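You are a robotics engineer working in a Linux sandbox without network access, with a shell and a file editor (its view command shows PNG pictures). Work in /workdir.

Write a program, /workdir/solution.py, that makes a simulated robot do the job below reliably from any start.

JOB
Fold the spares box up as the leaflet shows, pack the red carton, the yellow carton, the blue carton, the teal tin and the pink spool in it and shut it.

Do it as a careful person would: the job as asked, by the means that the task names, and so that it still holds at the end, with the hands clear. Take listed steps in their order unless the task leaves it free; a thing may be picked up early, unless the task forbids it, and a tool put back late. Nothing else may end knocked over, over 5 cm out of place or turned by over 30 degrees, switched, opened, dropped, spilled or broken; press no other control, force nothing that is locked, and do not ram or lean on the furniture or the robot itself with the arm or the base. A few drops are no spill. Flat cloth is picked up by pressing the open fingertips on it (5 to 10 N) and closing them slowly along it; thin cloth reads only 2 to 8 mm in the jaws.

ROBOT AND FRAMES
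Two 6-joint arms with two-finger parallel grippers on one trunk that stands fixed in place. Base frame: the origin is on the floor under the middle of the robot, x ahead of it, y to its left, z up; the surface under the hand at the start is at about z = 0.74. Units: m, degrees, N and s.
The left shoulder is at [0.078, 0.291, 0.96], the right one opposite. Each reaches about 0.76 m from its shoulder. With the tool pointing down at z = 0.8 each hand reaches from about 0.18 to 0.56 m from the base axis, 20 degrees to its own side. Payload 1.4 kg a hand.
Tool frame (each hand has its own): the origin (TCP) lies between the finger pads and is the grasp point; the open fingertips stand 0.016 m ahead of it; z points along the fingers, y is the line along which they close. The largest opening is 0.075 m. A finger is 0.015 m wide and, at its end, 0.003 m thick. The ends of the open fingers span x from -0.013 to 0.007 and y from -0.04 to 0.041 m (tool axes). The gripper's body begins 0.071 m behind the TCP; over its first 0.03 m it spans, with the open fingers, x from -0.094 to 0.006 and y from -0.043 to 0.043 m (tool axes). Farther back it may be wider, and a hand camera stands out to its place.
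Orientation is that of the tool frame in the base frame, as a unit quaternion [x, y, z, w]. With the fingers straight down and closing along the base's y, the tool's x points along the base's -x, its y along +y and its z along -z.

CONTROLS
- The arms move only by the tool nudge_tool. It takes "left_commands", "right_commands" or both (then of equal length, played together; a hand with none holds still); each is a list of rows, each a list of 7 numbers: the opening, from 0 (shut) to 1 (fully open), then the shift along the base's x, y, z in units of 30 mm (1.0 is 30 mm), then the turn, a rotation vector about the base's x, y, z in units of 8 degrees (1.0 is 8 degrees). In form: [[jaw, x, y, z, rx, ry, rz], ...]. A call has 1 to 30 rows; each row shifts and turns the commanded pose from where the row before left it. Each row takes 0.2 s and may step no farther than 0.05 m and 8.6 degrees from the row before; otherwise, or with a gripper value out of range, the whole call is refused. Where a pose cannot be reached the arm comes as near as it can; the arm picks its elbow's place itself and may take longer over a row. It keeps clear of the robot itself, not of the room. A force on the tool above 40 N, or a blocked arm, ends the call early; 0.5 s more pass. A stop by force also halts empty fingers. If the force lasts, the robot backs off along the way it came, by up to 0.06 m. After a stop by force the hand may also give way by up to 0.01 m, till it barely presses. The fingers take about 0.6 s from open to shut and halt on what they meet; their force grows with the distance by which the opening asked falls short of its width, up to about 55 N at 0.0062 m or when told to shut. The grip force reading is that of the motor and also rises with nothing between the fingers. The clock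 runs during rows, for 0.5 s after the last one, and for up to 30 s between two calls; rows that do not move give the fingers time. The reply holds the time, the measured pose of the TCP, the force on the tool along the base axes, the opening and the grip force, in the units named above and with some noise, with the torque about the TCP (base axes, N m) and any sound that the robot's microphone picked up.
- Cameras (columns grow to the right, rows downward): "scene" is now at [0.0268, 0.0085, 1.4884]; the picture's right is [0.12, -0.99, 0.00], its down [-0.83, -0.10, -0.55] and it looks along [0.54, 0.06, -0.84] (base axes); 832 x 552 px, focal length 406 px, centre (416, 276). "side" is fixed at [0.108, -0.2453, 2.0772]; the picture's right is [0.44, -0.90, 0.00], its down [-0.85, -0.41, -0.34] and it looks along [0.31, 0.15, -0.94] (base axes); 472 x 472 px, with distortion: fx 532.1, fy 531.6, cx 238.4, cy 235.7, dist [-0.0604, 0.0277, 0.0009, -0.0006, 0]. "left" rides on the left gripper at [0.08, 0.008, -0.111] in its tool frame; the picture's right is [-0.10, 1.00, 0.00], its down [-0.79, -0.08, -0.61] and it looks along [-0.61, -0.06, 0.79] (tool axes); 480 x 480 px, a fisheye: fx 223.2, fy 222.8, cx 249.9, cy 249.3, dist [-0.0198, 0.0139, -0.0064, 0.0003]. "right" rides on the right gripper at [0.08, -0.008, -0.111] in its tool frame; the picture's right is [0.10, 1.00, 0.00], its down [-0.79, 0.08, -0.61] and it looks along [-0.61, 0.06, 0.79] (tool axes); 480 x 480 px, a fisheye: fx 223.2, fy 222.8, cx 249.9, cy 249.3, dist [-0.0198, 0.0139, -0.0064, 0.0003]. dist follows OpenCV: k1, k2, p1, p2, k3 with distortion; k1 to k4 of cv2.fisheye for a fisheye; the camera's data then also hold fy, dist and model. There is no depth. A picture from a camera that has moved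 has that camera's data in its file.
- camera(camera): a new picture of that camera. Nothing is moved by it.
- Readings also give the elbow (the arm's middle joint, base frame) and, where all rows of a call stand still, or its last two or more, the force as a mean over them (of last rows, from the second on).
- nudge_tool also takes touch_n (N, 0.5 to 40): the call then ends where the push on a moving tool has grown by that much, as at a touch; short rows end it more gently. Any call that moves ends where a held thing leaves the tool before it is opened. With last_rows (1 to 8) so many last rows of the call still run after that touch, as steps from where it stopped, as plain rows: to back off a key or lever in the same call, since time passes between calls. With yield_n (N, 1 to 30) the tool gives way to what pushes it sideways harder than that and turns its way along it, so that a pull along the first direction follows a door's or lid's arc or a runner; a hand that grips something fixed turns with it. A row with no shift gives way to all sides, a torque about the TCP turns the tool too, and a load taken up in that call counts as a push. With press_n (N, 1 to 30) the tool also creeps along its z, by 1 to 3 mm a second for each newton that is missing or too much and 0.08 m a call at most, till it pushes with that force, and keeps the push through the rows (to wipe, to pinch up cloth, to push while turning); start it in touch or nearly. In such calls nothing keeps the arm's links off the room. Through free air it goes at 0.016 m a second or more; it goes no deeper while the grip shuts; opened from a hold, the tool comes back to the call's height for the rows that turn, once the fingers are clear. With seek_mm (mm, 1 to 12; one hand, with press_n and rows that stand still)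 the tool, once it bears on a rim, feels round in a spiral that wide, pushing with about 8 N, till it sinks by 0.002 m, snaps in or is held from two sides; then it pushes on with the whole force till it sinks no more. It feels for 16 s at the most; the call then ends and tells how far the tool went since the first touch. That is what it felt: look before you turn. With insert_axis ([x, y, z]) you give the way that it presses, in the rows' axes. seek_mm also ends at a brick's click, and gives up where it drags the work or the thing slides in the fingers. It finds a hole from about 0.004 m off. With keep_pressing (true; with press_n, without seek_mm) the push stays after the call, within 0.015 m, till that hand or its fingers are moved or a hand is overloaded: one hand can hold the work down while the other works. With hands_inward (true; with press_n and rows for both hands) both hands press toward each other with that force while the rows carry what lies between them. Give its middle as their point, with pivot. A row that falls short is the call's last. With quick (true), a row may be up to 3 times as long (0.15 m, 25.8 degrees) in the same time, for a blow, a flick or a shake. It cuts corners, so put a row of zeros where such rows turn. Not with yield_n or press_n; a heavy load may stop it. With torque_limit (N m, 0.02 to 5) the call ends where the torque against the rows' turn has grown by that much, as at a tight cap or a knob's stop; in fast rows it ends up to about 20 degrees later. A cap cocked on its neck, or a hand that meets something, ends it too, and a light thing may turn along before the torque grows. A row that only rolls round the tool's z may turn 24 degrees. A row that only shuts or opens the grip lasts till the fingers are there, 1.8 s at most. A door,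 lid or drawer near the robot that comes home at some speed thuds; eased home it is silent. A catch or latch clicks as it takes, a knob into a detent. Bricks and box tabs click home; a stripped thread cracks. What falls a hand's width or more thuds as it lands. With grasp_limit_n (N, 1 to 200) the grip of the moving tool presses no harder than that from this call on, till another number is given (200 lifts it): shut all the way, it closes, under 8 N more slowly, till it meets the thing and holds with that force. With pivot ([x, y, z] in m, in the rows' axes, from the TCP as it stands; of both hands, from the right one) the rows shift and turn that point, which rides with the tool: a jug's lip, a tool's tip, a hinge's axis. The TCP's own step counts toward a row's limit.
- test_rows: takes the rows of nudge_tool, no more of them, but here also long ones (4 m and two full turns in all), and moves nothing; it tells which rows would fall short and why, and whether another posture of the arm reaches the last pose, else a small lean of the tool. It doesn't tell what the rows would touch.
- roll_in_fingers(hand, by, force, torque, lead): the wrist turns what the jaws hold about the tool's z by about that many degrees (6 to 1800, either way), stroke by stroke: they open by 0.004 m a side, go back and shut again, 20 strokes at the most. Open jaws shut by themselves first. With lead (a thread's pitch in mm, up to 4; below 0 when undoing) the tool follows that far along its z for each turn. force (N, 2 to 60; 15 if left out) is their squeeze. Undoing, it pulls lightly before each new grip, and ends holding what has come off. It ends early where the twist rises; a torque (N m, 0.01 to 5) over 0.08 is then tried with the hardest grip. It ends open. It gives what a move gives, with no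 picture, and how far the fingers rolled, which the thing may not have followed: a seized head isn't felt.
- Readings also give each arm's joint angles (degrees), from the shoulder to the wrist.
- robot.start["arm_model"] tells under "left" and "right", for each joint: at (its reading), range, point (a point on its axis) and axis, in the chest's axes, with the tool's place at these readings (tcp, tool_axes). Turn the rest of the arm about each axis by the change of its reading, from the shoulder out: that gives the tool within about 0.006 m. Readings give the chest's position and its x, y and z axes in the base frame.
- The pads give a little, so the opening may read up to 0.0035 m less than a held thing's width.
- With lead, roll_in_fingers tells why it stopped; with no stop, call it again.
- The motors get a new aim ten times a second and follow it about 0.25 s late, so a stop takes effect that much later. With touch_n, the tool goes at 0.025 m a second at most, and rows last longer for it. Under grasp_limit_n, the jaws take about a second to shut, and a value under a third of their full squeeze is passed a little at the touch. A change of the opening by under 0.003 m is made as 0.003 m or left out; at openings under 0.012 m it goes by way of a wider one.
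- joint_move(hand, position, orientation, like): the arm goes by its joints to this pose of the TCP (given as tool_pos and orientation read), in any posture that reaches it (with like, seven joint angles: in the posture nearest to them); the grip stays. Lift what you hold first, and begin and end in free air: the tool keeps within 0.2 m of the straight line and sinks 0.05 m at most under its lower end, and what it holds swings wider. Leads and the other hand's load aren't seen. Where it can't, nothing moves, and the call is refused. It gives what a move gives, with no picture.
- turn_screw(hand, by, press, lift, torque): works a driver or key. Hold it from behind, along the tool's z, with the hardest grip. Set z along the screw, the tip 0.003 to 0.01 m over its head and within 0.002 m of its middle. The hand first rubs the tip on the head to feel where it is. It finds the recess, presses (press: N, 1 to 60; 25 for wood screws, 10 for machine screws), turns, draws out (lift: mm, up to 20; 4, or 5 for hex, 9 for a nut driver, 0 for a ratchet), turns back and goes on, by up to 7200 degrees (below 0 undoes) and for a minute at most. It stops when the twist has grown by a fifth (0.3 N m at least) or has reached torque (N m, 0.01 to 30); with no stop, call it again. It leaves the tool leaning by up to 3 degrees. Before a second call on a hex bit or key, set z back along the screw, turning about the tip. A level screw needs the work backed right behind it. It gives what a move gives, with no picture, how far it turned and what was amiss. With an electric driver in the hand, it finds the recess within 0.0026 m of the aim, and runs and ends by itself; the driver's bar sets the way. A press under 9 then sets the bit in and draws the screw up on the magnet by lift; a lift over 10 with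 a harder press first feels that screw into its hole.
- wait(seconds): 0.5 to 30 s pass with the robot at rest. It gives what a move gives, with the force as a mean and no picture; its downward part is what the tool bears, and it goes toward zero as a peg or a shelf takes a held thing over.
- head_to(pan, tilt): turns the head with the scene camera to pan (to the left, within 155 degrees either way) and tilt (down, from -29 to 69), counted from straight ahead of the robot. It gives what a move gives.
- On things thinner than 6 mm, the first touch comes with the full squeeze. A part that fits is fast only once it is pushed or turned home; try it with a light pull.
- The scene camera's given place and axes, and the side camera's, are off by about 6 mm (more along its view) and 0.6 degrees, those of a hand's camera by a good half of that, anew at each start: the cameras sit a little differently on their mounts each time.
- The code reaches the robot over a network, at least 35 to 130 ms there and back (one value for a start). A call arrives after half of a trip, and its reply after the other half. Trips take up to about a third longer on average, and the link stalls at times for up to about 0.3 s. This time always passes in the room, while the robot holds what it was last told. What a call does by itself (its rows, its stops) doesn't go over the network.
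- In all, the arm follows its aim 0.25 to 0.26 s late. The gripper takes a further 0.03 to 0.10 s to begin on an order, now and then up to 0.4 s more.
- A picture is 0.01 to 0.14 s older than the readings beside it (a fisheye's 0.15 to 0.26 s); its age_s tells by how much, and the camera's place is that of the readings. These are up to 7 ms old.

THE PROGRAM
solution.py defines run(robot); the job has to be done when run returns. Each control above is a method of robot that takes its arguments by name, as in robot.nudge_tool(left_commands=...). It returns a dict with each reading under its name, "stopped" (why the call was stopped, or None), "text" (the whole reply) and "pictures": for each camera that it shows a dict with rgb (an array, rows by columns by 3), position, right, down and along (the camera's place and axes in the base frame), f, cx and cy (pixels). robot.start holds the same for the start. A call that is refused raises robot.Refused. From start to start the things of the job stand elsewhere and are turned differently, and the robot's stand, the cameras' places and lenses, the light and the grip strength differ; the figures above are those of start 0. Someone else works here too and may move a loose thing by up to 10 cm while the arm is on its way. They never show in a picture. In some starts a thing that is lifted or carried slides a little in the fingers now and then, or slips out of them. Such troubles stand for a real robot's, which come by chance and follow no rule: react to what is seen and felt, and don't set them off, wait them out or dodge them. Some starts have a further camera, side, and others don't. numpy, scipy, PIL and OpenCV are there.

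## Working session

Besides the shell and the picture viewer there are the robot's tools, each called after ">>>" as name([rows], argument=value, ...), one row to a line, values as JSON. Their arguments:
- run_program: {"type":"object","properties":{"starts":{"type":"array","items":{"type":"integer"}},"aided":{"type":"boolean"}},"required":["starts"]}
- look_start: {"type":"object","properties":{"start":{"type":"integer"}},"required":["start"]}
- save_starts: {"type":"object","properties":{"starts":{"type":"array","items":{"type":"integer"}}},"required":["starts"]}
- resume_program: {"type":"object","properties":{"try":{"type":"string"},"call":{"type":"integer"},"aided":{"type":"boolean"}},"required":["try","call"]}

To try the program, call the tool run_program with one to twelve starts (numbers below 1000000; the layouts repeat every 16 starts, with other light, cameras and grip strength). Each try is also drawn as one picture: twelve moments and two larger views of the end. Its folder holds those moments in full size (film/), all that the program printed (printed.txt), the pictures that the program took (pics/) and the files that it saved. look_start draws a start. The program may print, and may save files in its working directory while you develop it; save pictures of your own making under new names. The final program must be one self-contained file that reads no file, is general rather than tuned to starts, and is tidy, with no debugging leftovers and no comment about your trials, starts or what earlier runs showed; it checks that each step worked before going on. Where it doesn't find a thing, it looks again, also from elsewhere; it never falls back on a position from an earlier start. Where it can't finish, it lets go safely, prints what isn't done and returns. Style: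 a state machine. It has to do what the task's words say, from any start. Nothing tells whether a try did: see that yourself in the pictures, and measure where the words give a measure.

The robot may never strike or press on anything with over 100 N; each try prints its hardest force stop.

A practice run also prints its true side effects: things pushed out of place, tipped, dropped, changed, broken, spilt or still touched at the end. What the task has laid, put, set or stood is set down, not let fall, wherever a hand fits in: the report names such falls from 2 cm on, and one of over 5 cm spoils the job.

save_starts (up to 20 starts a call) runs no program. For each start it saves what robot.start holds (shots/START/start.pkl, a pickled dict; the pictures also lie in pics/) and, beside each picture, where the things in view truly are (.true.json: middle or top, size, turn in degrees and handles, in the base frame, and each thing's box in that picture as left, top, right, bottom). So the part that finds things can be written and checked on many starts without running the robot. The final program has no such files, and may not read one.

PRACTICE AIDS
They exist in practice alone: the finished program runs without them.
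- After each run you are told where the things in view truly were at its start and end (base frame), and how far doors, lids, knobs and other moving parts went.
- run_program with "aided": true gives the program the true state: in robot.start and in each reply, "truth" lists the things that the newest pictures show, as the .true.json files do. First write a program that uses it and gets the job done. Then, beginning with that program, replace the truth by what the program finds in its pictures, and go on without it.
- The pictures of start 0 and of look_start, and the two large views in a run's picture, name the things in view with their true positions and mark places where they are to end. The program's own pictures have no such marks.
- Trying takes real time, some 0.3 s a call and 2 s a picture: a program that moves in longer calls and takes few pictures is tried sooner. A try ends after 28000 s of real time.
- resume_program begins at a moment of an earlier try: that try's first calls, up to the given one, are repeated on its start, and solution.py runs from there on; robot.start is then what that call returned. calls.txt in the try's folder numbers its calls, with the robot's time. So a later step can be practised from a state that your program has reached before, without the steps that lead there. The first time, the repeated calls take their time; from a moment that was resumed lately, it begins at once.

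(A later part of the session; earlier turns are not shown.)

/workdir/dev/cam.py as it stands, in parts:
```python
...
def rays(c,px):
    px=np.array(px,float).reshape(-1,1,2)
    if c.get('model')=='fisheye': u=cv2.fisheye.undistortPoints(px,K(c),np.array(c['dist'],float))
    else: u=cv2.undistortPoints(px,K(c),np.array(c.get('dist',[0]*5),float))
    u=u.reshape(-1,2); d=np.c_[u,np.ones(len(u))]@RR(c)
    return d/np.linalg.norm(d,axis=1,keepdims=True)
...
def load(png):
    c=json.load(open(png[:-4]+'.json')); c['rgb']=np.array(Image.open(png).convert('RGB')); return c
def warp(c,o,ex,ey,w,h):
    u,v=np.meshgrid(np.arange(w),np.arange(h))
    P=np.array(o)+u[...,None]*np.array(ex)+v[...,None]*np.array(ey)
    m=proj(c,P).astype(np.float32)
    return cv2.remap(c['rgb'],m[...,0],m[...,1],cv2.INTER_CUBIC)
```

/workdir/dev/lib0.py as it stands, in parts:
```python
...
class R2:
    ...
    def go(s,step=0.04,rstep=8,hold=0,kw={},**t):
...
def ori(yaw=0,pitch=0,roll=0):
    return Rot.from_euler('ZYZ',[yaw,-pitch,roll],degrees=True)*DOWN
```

View /tmp/a.png

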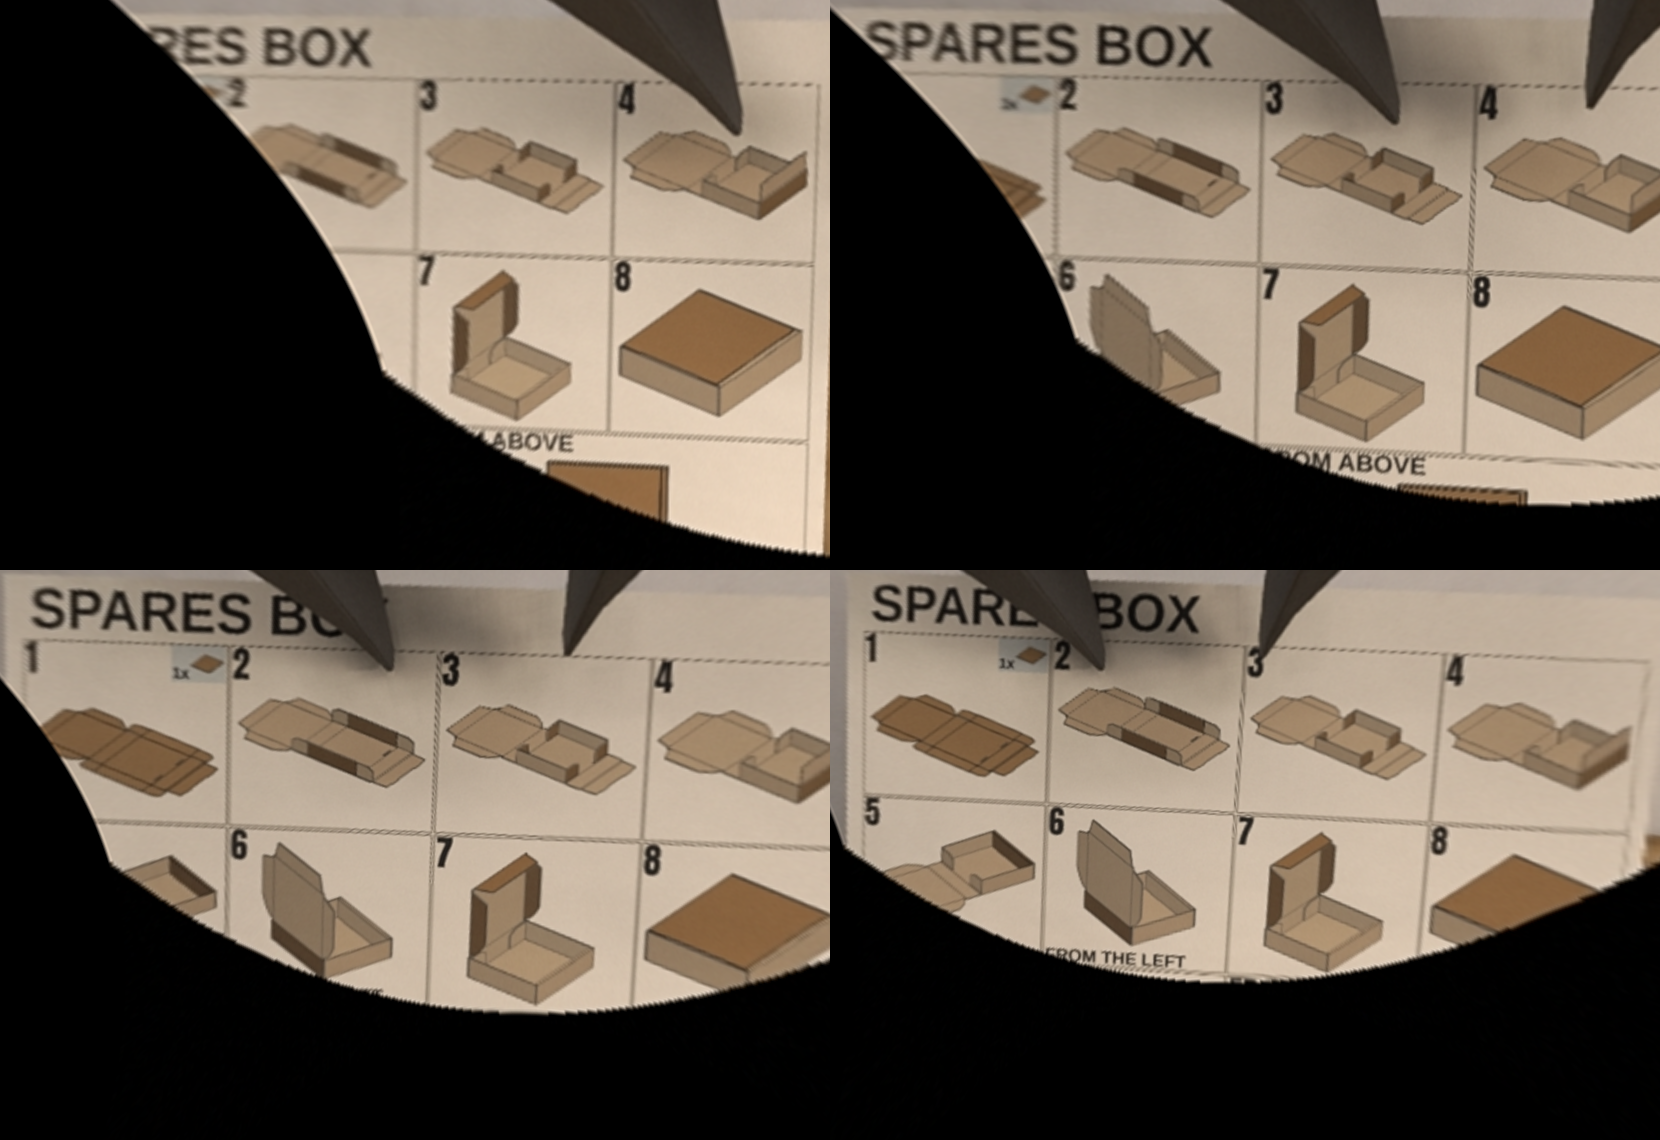

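View /tmp/b.png

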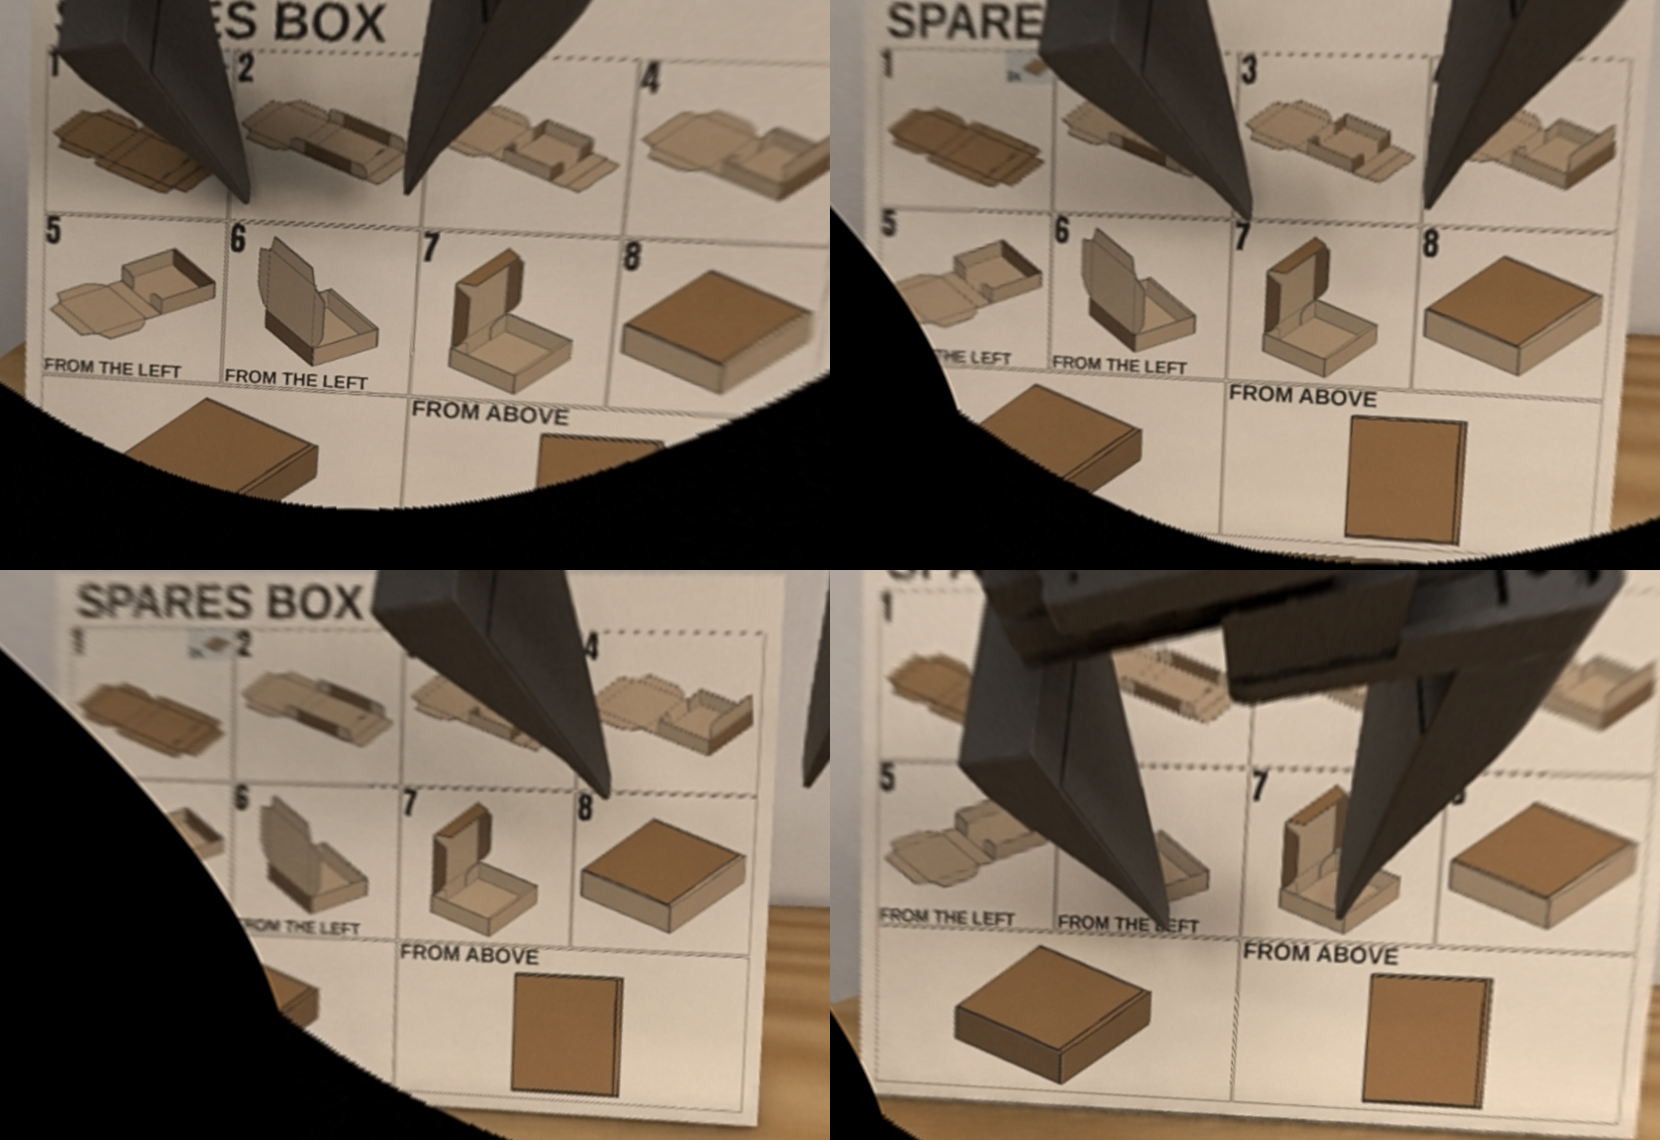

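```bash
cd /workdir
cat dev/lib0.py > solution.py; cat >> solution.py <<'E'
import time
def run(robot):
    R=R2(robot); out=[]
    def shot(*cs):
        for c in cs: 
            r=robot.camera(camera=c); r['last']=R.last; out.append(r)
    R.go(left=([0.3,0.35,0.95],ori(),1),right=([0.35,-0.55,0.95],ori(-30),1))
    robot.head_to(pan=-25,tilt=58); shot('scene','side')
    for p in ([0.42,-0.45,0.83],[0.55,-0.45,0.83],[0.55,-0.28,0.82],[0.42,-0.28,0.82],[0.42,-0.05,0.80],[0.55,-0.05,0.80],[0.48,-0.05,0.77],[0.5,-0.2,0.93]):
        R.go(right=(p,ori(),1),hold=2); shot('right')
    R.go(right=([0.36,-0.08,0.90],ori(),1),left=([0.36,0.08,0.92],ori(-90,45),1),hold=2); print(R.last['text']); shot('left','scene')
    R.go(right=(None,ori(90),1),hold=2); shot('left','scene')
    R.go(right=(None,ori(90),0),hold=4); shot('left','right')
    R.go(right=(None,ori(0),0),hold=4); shot('left')
    R.go(left=([0.3,0.35,0.95],ori(),1))
    R.go(right=([0.35,0.05,1.2],ori(70,90),1),hold=3); print(R.last['text']);robot.head_to(pan=0,tilt=45); shot('scene')
    R.go(right=([0.35,0.05,1.2],ori(70,90,45),1),hold=3); shot('scene')
    R.go(right=([0.35,0.05,1.2],ori(70,90,-45),1),hold=3); shot('scene')
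    R.go(right=([0.35,0.05,1.2],ori(70,90,-45),0),hold=4); shot('scene')
    R.go(right=([0.35,0.05,1.2],ori(70,90,45),0),hold=3); shot('scene')
    pickle.dump(out,open('out.pkl','wb'))
E
```

```text
(no output)
```

>>> run_program(starts=[11], aided=true)

```text
start 11: the program ran to its end; ended at 55 s after 43 calls; force stops 0; side effects: none; picture: runs/004_start11/film.png
truly, at the start (base frame, m): spares box middle [0.439, -0.161, 0.741], turned -179.0 degrees; red carton middle [0.283, 0.11, 0.751], turned -91.0 degrees; spares box inside top [0.439, -0.163, 0.743], turned -179.0 degrees; yellow carton middle [0.372, 0.09, 0.751], turned -105.0 degrees; blue carton middle [0.527, 0.086, 0.751], turned -97.0 degrees; teal tin middle [0.365, 0.164, 0.751], turned -97.0 degrees; pink spool middle [0.477, 0.172, 0.748], turned -100.0 degrees; spares box right side middle [0.313, -0.163, 0.741], turned to 0.0 degrees (shut 90.0, open 0.0); spares box right back ear middle [0.316, -0.279, 0.741], turned to 0.0 degrees (shut 90.0, open 0.0); spares box right front ear middle [0.311, -0.046, 0.741], turned to -0.0 degrees (shut 90.0, open 0.0); spares box back wall middle [0.442, -0.277, 0.741], turned to -0.0 degrees (shut 90.0, open 0.0); spares box front wall middle [0.437, -0.045, 0.741], turned to -0.0 degrees (shut 90.0, open 0.0); spares box wall top middle [0.437, -0.017, 0.741], turned to -0.0 degrees (shut 90.0, open 0.0); spares box inner wall middle [0.436, 0.011, 0.741], turned to 0.0 degrees (shut 90.0, open 0.0); spares box left side middle [0.566, -0.159, 0.741], turned to 0.0 degrees (shut 90.0, open 0.0); spares box left back ear middle [0.568, -0.274, 0.741], turned to 0.0 degrees (shut 90.0, open 0.0)
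truly, at the end (base frame, m): spares box middle [0.439, -0.161, 0.741], turned -179.0 degrees; red carton middle [0.283, 0.11, 0.751], turned -91.0 degrees; spares box inside top [0.439, -0.163, 0.743], turned -179.0 degrees; yellow carton middle [0.372, 0.09, 0.751], turned -105.0 degrees; blue carton middle [0.527, 0.086, 0.751], turned -97.0 degrees; teal tin middle [0.365, 0.164, 0.751], turned -97.0 degrees; pink spool middle [0.477, 0.172, 0.748], turned -100.0 degrees; spares box inner wall middle [0.436, 0.011, 0.741], turned to 0.0 degrees (shut 90.0, open 0.0); spares box wall top middle [0.437, -0.017, 0.741], turned to -0.0 degrees (shut 90.0, open 0.0); spares box right front ear middle [0.311, -0.046, 0.741], turned to -0.0 degrees (shut 90.0, open 0.0)
truly, parts that move: spares box right side turns from 90 (shut) to 0 (open) degrees: 0 at the start, 0 to 0 on the way, 0 at the end; spares box right back ear turns from 90 (shut) to 0 (open) degrees: 0 at the start, 0 to 0 on the way, 0 at the end; spares box right front ear turns from 90 (shut) to 0 (open) degrees: -0 at the start, -0 to -0 on the way, -0 at the end; spares box back wall turns from 90 (shut) to 0 (open) degrees: -0 at the start, -0 to -0 on the way, -0 at the end; spares box front wall turns from 90 (shut) to 0 (open) degrees: -0 at the start, -0 to -0 on the way, -0 at the end; spares box wall top turns from 90 (shut) to 0 (open) degrees: -0 at the start, -0 to -0 on the way, -0 at the end; spares box inner wall turns from 90 (shut) to 0 (open) degrees: 0 at the start, 0 to 0 on the way, 0 at the end; spares box left side turns from 90 (shut) to 0 (open) degrees: 0 at the start, 0 to 0 on the way, 0 at the end
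time_s: 23.9
left_tool_pos: [0.3576, 0.0812, 0.9199]
left_orientation: [0.65, 0.656, -0.27, 0.271]
left_ft_force: [-2.0, -0.1, 0.8]
left_mean force: [-1.58, 0.62, -0.12]
left_ft_torque: [0.04, 0.01, 0.01]
left_grip_width: 0.075
left_grip_force: 0.0
left_joint angles: [24.0, 8.6, 0.0, 114.6, 34.4, 49.9, -57.2]
left_elbow: [0.1141, 0.2759, 1.2209]
right_tool_pos: [0.2929, -0.0816, 0.899]
right_orientation: [0.0, 1.0, 0.001, -0.004]
right_ft_force: [0.8, 0.2, 0.2]
right_mean force: [2.06, 1.13, 0.09]
right_ft_torque: [0.04, 0.03, 0.01]
right_grip_width: 0.075
right_grip_force: 0.0
right_joint angles: [38.1, 20.3, 0.0, 99.3, 60.7, 89.6, 38.1]
right_elbow: [0.1479, -0.2311, 1.2081]
left joints allow a turn about the tool's z of: [60.0, -180.0]
right joints allow a turn about the tool's z of: [80.0, -160.0]
chest position: [-0.0001, -0.0001, 0.96]
chest axes: [[1.0, 0.0, 0.0], [0.0, 1.0, 0.0], [0.0, 0.0, 1.0]]
head pan, tilt: [-25.0, 58.0]
time_s: 41.3
left_tool_pos: [0.2986, 0.3498, 0.9496]
left_orientation: [0.001, 1.0, -0.002, 0.002]
left_ft_force: [-0.6, -1.2, -0.2]
left_mean force: [-0.83, -0.26, -0.39]
left_ft_torque: [-0.03, -0.02, -0.05]
left_grip_width: 0.075
left_grip_force: 0.1
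left_joint angles: [-10.1, 3.5, 0.0, 107.8, 68.5, 89.8, -10.2]
left_elbow: [0.096, 0.3061, 1.223]
right_tool_pos: [0.2827, 0.0475, 1.2007]
right_orientation: [-0.405, 0.578, 0.405, 0.581]
right_ft_force: [-1.4, 0.0, 0.3]
right_mean force: [-0.55, -0.23, 0.08]
right_ft_torque: [0.0, 0.0, 0.02]
right_grip_width: 0.0749
right_grip_force: 0.0
right_joint angles: [49.1, -20.1, 0.0, 115.7, -5.8, 69.2, 0.0]
right_elbow: [0.0141, -0.3538, 1.2082]
right joints allow a turn about the tool's z of: [110.0, -110.0]
chest position: [-0.0001, -0.0001, 0.96]
chest axes: [[1.0, 0.0, 0.0], [0.0, 1.0, 0.0], [0.0, 0.0, 1.0]]
head pan, tilt: [-25.0, 58.0]
```

```bash
cd /workdir/dev; python3 - <<'E'
from cam import *
import glob
out=pickle.load(open(sorted(glob.glob('../runs/*/out.pkl'))[-1],'rb'))
P=[list(r['pictures'].values())[0] for r in out]
print([list(r['pictures']) for r in out])
s=0.0008
ims=[warp(c,[0.64,0.12,0.743],[0,-s,0],[-s,0,0],830,500) for c in (P[0],P[9],P[2],P[6])]
Image.fromarray(np.vstack([np.hstack(ims[0:2]),np.hstack(ims[2:4])])).save('/tmp/a.png')
Image.fromarray(np.vstack([np.hstack([P[i]['rgb'][::-1,::-1] for i in (10,12,14)]),np.hstack([P[i]['rgb'][::-1,::-1] for i in (15,16,8)])])).save('/tmp/b.png')
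Image.fromarray(np.vstack([np.hstack([P[i]['rgb'] for i in (18,19)]),np.hstack([P[i]['rgb'] for i in (21,20)])])).save('/tmp/c.png')
E
```

```text
[['scene'], ['side'], ['right'], ['right'], ['right'], ['right'], ['right'], ['right'], ['right'], ['right'], ['left'], ['scene'], ['left'], ['scene'], ['left'], ['right'], ['left'], ['scene'], ['scene'], ['scene'], ['scene'], ['scene']]
```

View /tmp/a.png

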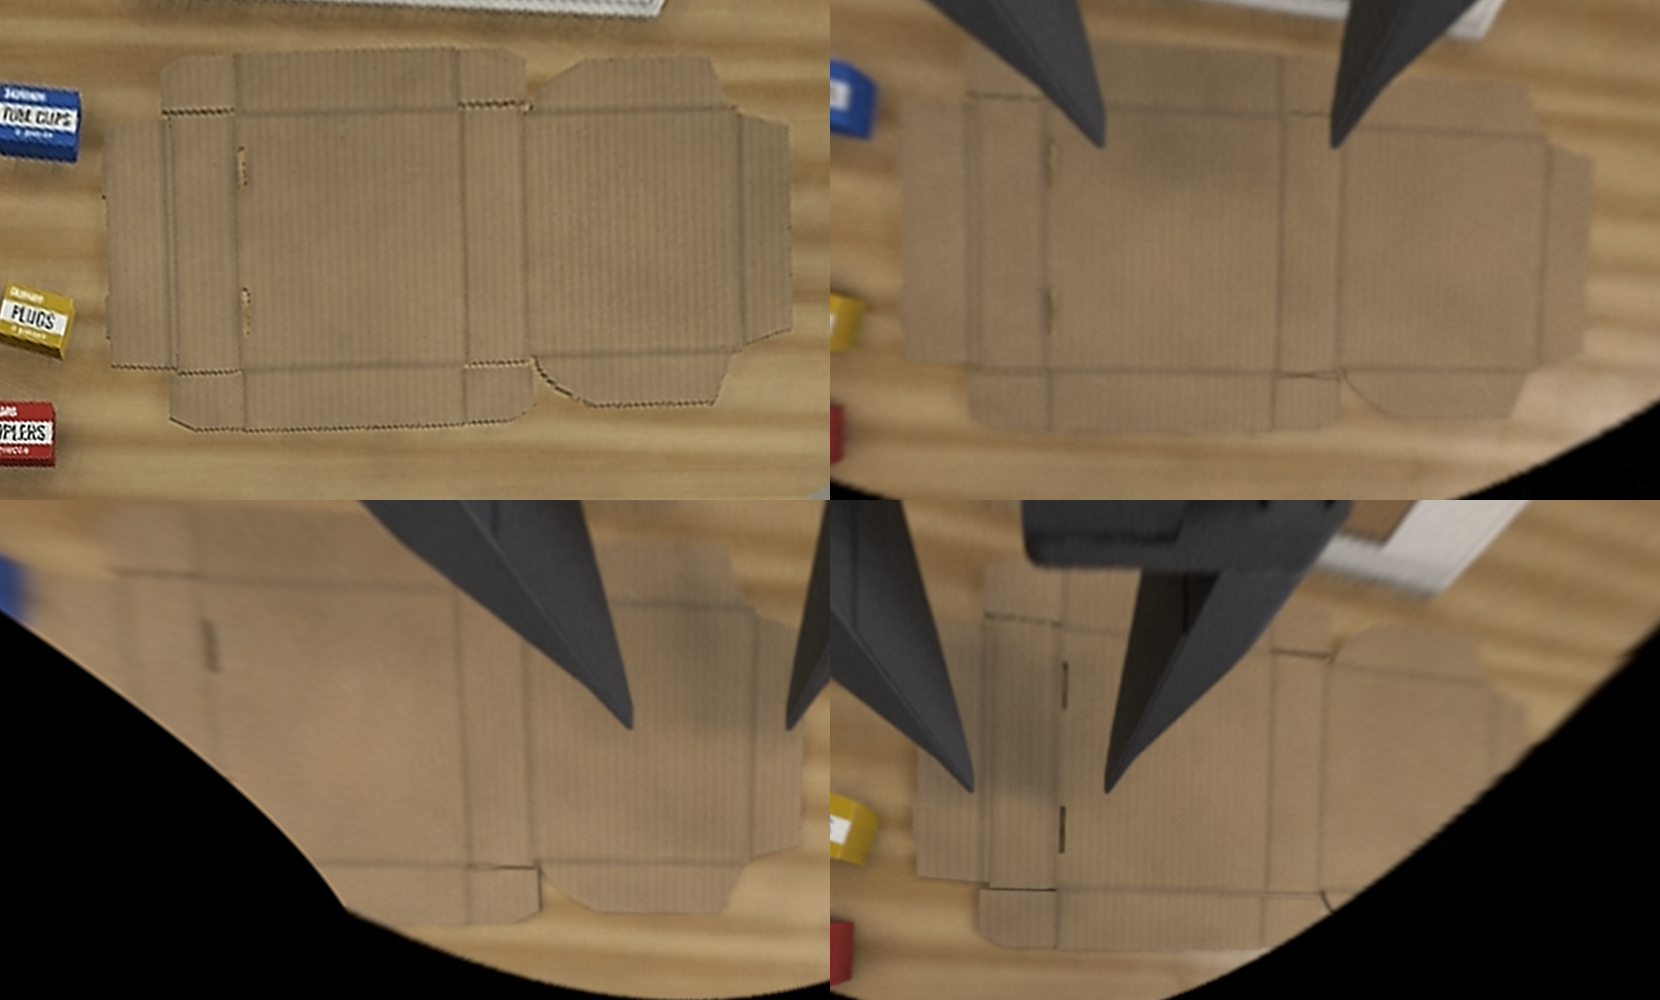

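View /tmp/b.png

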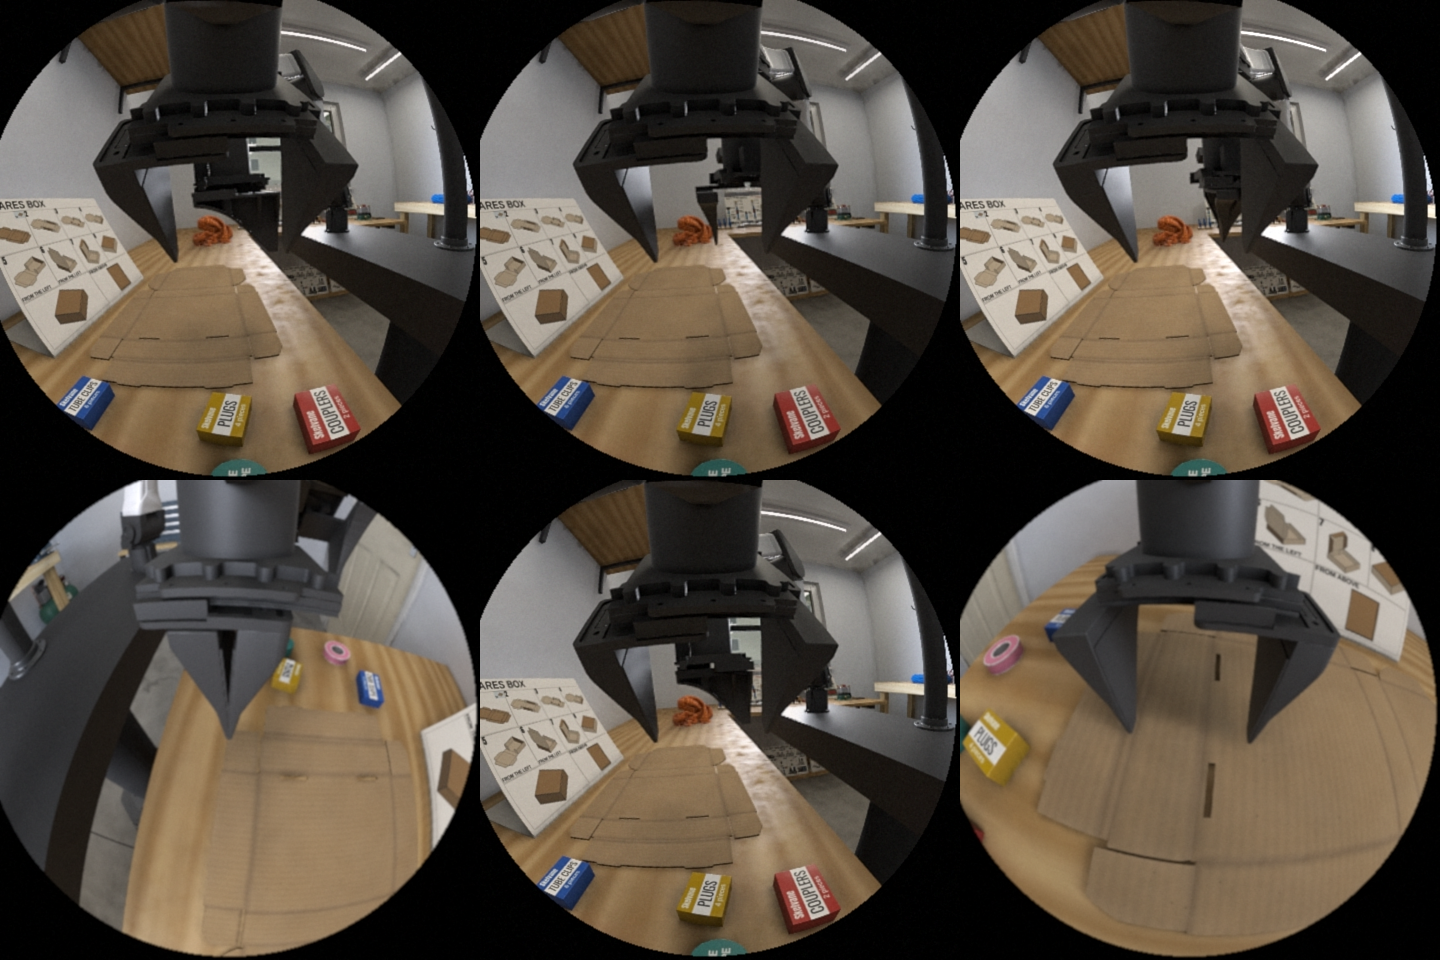

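View /tmp/c.png

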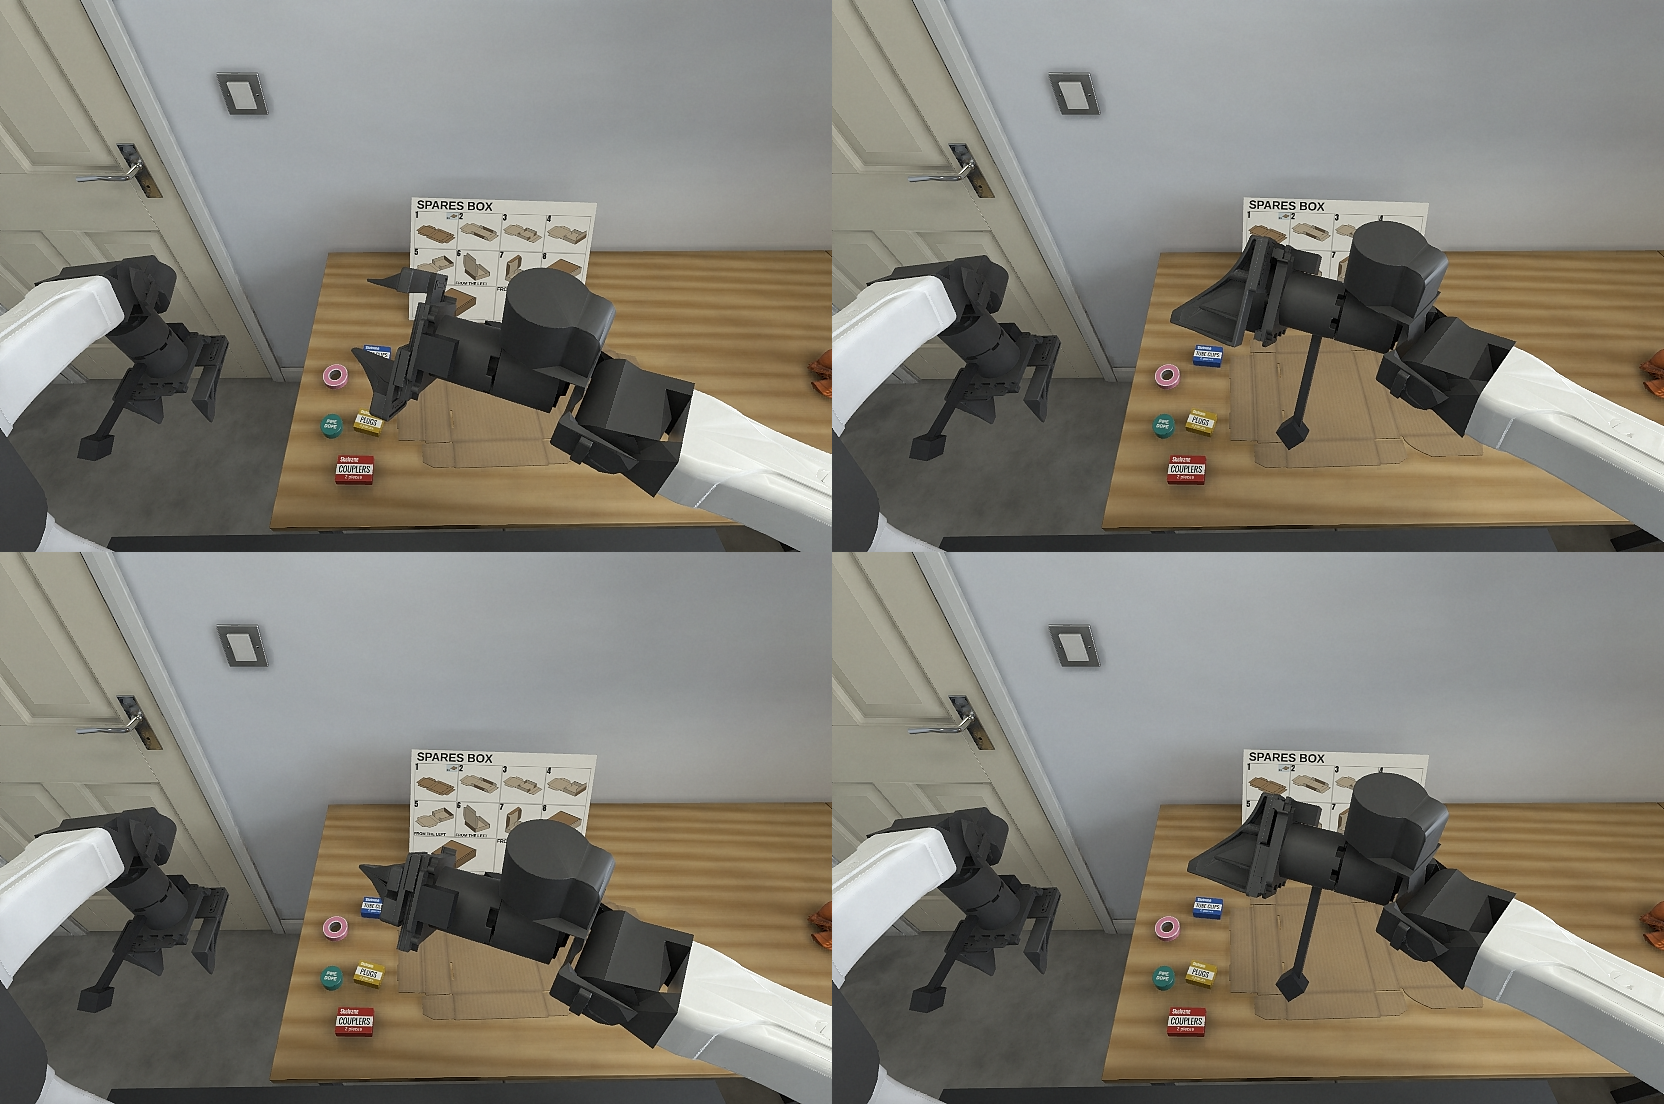

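```bash
cd /workdir/dev; python3 - <<'E'
from cam import *
import glob
from scipy.spatial.transform import Rotation as Rot
out=pickle.load(open(sorted(glob.glob('../runs/*/out.pkl'))[-1],'rb'))
P=[list(r['pictures'].values())[0] for r in out]
ims=[]
for i,pl in ((20,'xz'),(18,'xz'),(17,'yz'),(19,'yz')):
    L=out[i]['last']; p=np.array(L['right_tool_pos']); R=Rot.from_quat(L['right_orientation']).as_matrix()
    s=0.0004
    a=R[:,0] if pl=='xz' else R[:,1]
    print(R.T@(P[i]['position']-p))
    im=warp(P[i],p-0.13*a-0.2*R[:,2],a*s,R[:,2]*s,620,600)
    im=(255*(im/255.)**0.6).astype(np.uint8)
    for k in range(0,620,50): cv2.line(im,(k+25,0),(k+25,600),(255,255,0) if k==300 else (0,160,255),1)
    for k in range(0,600,50): cv2.line(im,(0,k),(620,k),(255,255,0) if k==500 else (0,160,255),1)
    ims.append(im)
Image.fromarray(np.hstack([ims[0],ims[2]])).save('/tmp/a.png')
s=0.0004;a=np.radians(1.2);u=np.array([np.cos(a),np.sin(a),0]);v=np.array([-u[1],u[0],0])
im=warp(P[0],np.array([0.4395,-0.161,0.743])+0.18*u+0.22*v,-v*s,-u*s,1520,900)
im=np.clip((im.astype(float)-im.mean((0,1)))*2.2+140,0,255).astype(np.uint8)
Image.fromarray(im).save('/tmp/b.png')
E
```

```text
[-0.06687235  0.36531478 -0.126673  ]
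[-0.36690738 -0.06357595 -0.13003723]
[-0.30525907  0.21124923 -0.12732118]
[-0.06737147  0.36533744 -0.12755113]
```

View /tmp/a.png

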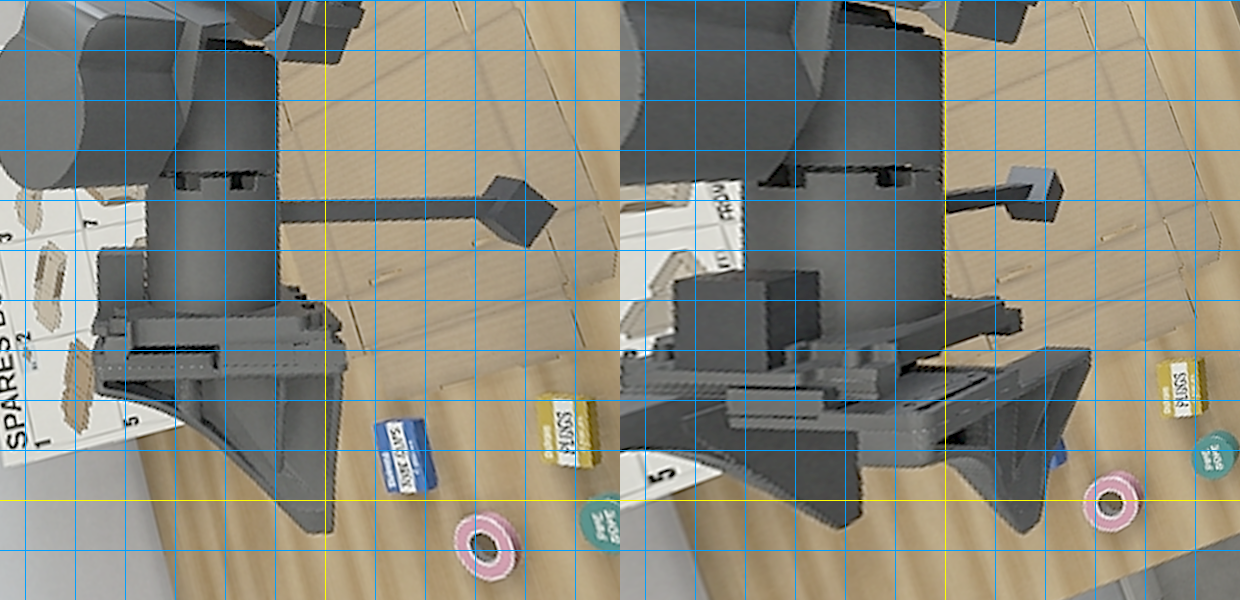

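View /tmp/b.png

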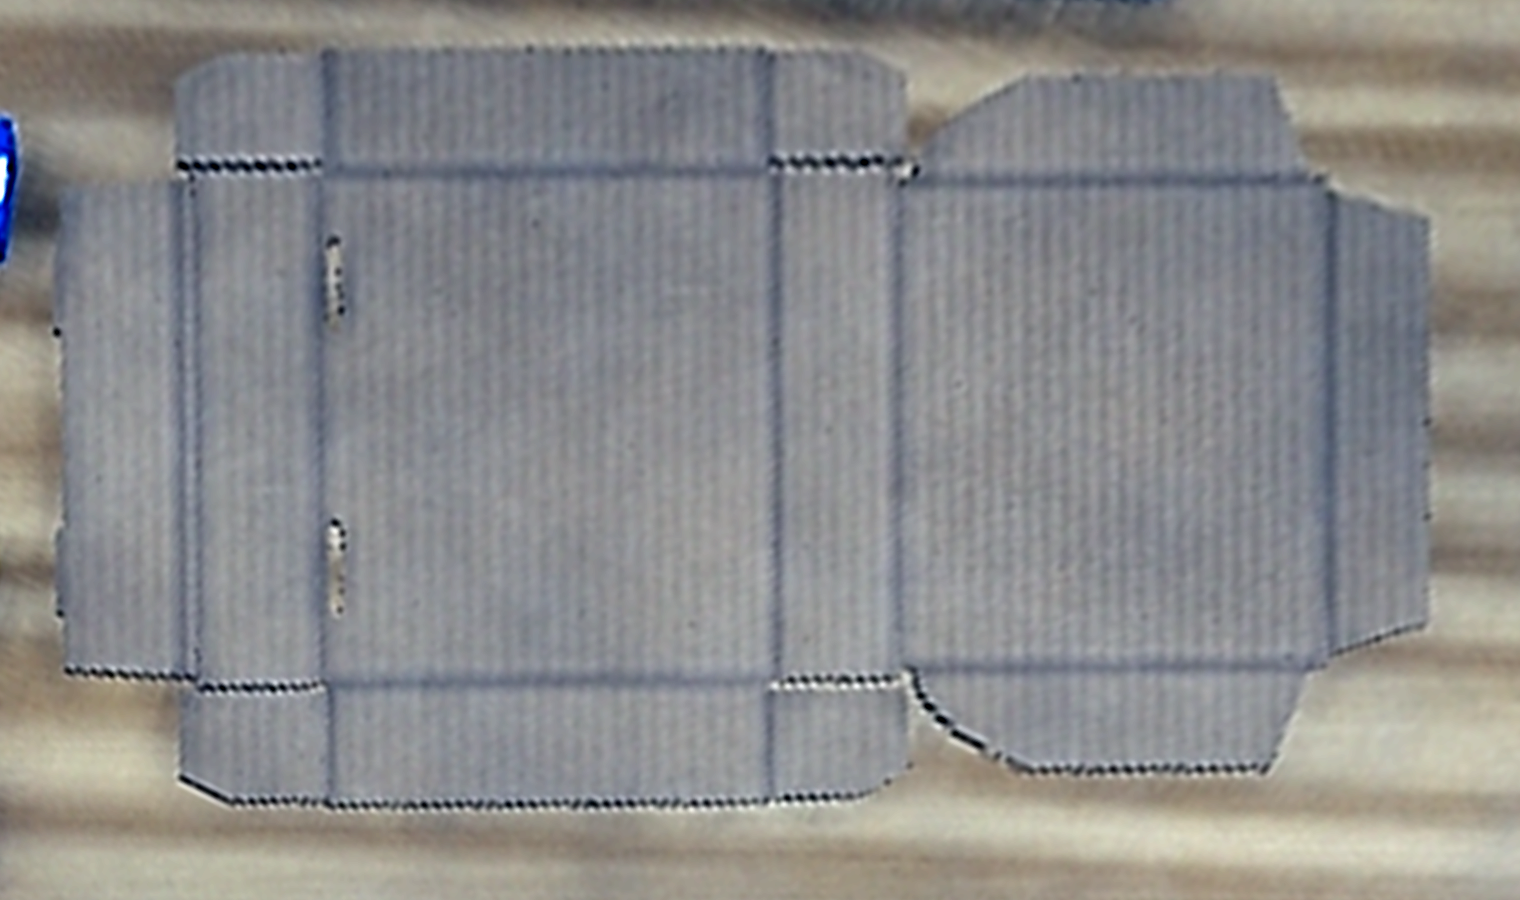

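```bash
cd /workdir
cat > dev/kin.py <<'E'
import numpy as np, pickle
from scipy.spatial.transform import Rotation as Rot
DOWN=Rot.from_quat([0,1,0,0])
def rodr(a,t):
    K=np.array([[0,-a[2],a[1]],[a[2],0,-a[0]],[-a[1],a[0],0]]); return np.eye(3)+np.sin(t)*K+(1-np.cos(t))*K@K
class Kin:
    def __init__(s,m,chest=(0,0,0.96)):
        k=[0,1,3,4,5,6]
        s.at=np.radians(np.array(m['at'])[k]); s.rng=np.radians(np.array(m['range'])[k]); s.pt=np.array(m['point'])[k]+chest
        s.ax=np.array(m['axis'])[k]; s.ax/=np.linalg.norm(s.ax,axis=1,keepdims=True); s.tcp=np.array(m['tcp'])+chest; s.R0=Rot.from_matrix(np.array(m['tool_axes']).T).as_matrix()
    def fk(s,q,full=False):
        R=np.eye(3);t=np.zeros(3);P=[];A=[]
        for i in range(6):
            P.append(R@s.pt[i]+t);A.append(R@s.ax[i])
            R=R@rodr(s.ax[i],q[i]-s.at[i]); t=P[-1]-R@s.pt[i]
        p=R@s.tcp+t
        return (p,R@s.R0,np.array(P),np.array(A)) if full else (p,R@s.R0)
    def jac(s,q):
        p,R,P,A=s.fk(q,True); return np.vstack([np.cross(A,p-P).T,A.T])
    def ik(s,p,R,q=None,clip=True):
        q=s.at.copy() if q is None else q.copy()
        for i in range(60):
            pp,RR,P,A=s.fk(q,True); e=np.r_[p-pp,0.2*Rot.from_matrix(R@RR.T).as_rotvec()]
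            if np.linalg.norm(e)<2e-5:break
            J=np.vstack([np.cross(A,pp-P).T,0.2*A.T]); d=np.linalg.solve(J.T@J+1e-5*np.eye(6),J.T@e)
            q=q+d*min(1,0.4/np.abs(d).max())
            if clip: q=np.clip(q,s.rng[:,0],s.rng[:,1])
        return q,np.linalg.norm(e)
def ori(yaw=0,pitch=0,roll=0):
    return Rot.from_euler('ZYZ',[yaw,-pitch,roll],degrees=True)*DOWN
M=pickle.load(open('/workdir/shots/0/start.pkl','rb'))['arm_model']
KIN={h:Kin(M[h]) for h in M}
E
cd dev; python3 - <<'E'
from kin import *
from cam import *
import glob
out=pickle.load(open(sorted(glob.glob('../runs/*/out.pkl'))[-1],'rb'))
for r in out[::3]:
    L=r['last']; q=np.radians(np.array(L['right_joint angles'])[[0,1,3,4,5,6]]); p,R=KIN['right'].fk(q)
    print(L['right_joint angles'],np.round((p-L['right_tool_pos'])*1000,1),np.round((Rot.from_matrix(R)*Rot.from_quat(L['right_orientation']).inv()).as_rotvec(degrees=True),1))
k=KIN['right']
for z in (0.755,0.8,0.87,0.95,1.03):
  for pitch in (-30,-15,0,15,30,45,60):
    ok=[x for x in np.arange(0.1,0.85,0.01) if k.ik(np.array([0.06+x,-0.3,z]),ori(0,pitch).as_matrix())[1]<1e-3]
    print(z,pitch,'%.2f-%.2f'%(min(ok),max(ok)) if ok else None,end=' | ')
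  print()
P=[list(r['pictures'].values())[0] for r in out]
c=P[10]; a=rays(c,[(479-300,479-234),(479-470,479-322)]); n1=np.cross(a[0],a[1]); d1=n1@c['position']
c=P[18]; a=rays(c,[(115,537),(800,537)]); n2=np.cross(a[0],a[1]); d2=n2@c['position']
print('deck edge',np.linalg.solve([n1,n2,[0,1,0]],[d1,d2,0]))
E
```

```text
[-39.8, 34.8, 0.0, 65.8, 79.0, 89.9, -9.6] [-0.3 -0.2  0.1] [ 0.   0.  -0.1]
[-16.2, 75.4, 0.0, 18.5, 82.5, 89.5, -16.6] [0.4 0.2 0.3] [ 0.  -0.   0.1]
[33.9, 47.1, 0.0, 79.3, 53.2, 89.6, 33.8] [-0.1 -0.1  0.2] [ 0.1  0.  -0. ]
[13.5, 36.5, 0.0, 68.7, 75.0, 89.8, 13.6] [ 0.1 -0.1 -0.2] [0. 0. 0.]
[48.1, 19.9, 0.0, 99.6, 60.7, 89.9, -41.5] [0.1 0.1 0.3] [-0. -0.  0.]
[48.1, 19.6, 0.0, 99.9, 60.7, 89.8, -41.9] [-0.  -0.3 -0.1] [-0.   0.1  0. ]
[55.8, -22.0, 0.0, 119.9, -7.8, 75.7, -44.8] [-0.   0.4 -0.5] [ 0.1 -0.  -0. ]
[55.7, -21.9, 0.0, 119.8, -8.0, 75.7, -45.0] [-0.1  0.1  0.5] [ 0.1 -0.1  0. ]
0.755 -30 0.10-0.35 | 0.755 -15 0.10-0.42 | 0.755 0 0.10-0.49 | 0.755 15 0.12-0.55 | 0.755 30 0.19-0.61 | 0.755 45 0.25-0.67 | 0.755 60 0.32-0.72 | 
0.8 -30 0.10-0.34 | 0.8 -15 0.10-0.42 | 0.8 0 0.10-0.48 | 0.8 15 0.10-0.55 | 0.8 30 0.15-0.61 | 0.8 45 0.24-0.67 | 0.8 60 0.30-0.72 | 
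0.87 -30 0.10-0.29 | 0.87 -15 0.10-0.38 | 0.87 0 0.10-0.46 | 0.87 15 0.10-0.53 | 0.87 30 0.10-0.60 | 0.87 45 0.13-0.66 | 0.87 60 0.26-0.71 | 
0.95 -30 0.10-0.17 | 0.95 -15 0.10-0.30 | 0.95 0 0.10-0.41 | 0.95 15 0.10-0.50 | 0.95 30 0.10-0.57 | 0.95 45 0.10-0.63 | 0.95 60 0.16-0.70 | 
1.03 -30 None | 1.03 -15 None | 1.03 0 0.17-0.27 | 1.03 15 0.10-0.43 | 1.03 30 0.10-0.52 | 1.03 45 0.10-0.59 | 1.03 60 0.10-0.67 | 
deck edge [0.16878219 0.         0.84537301]
```

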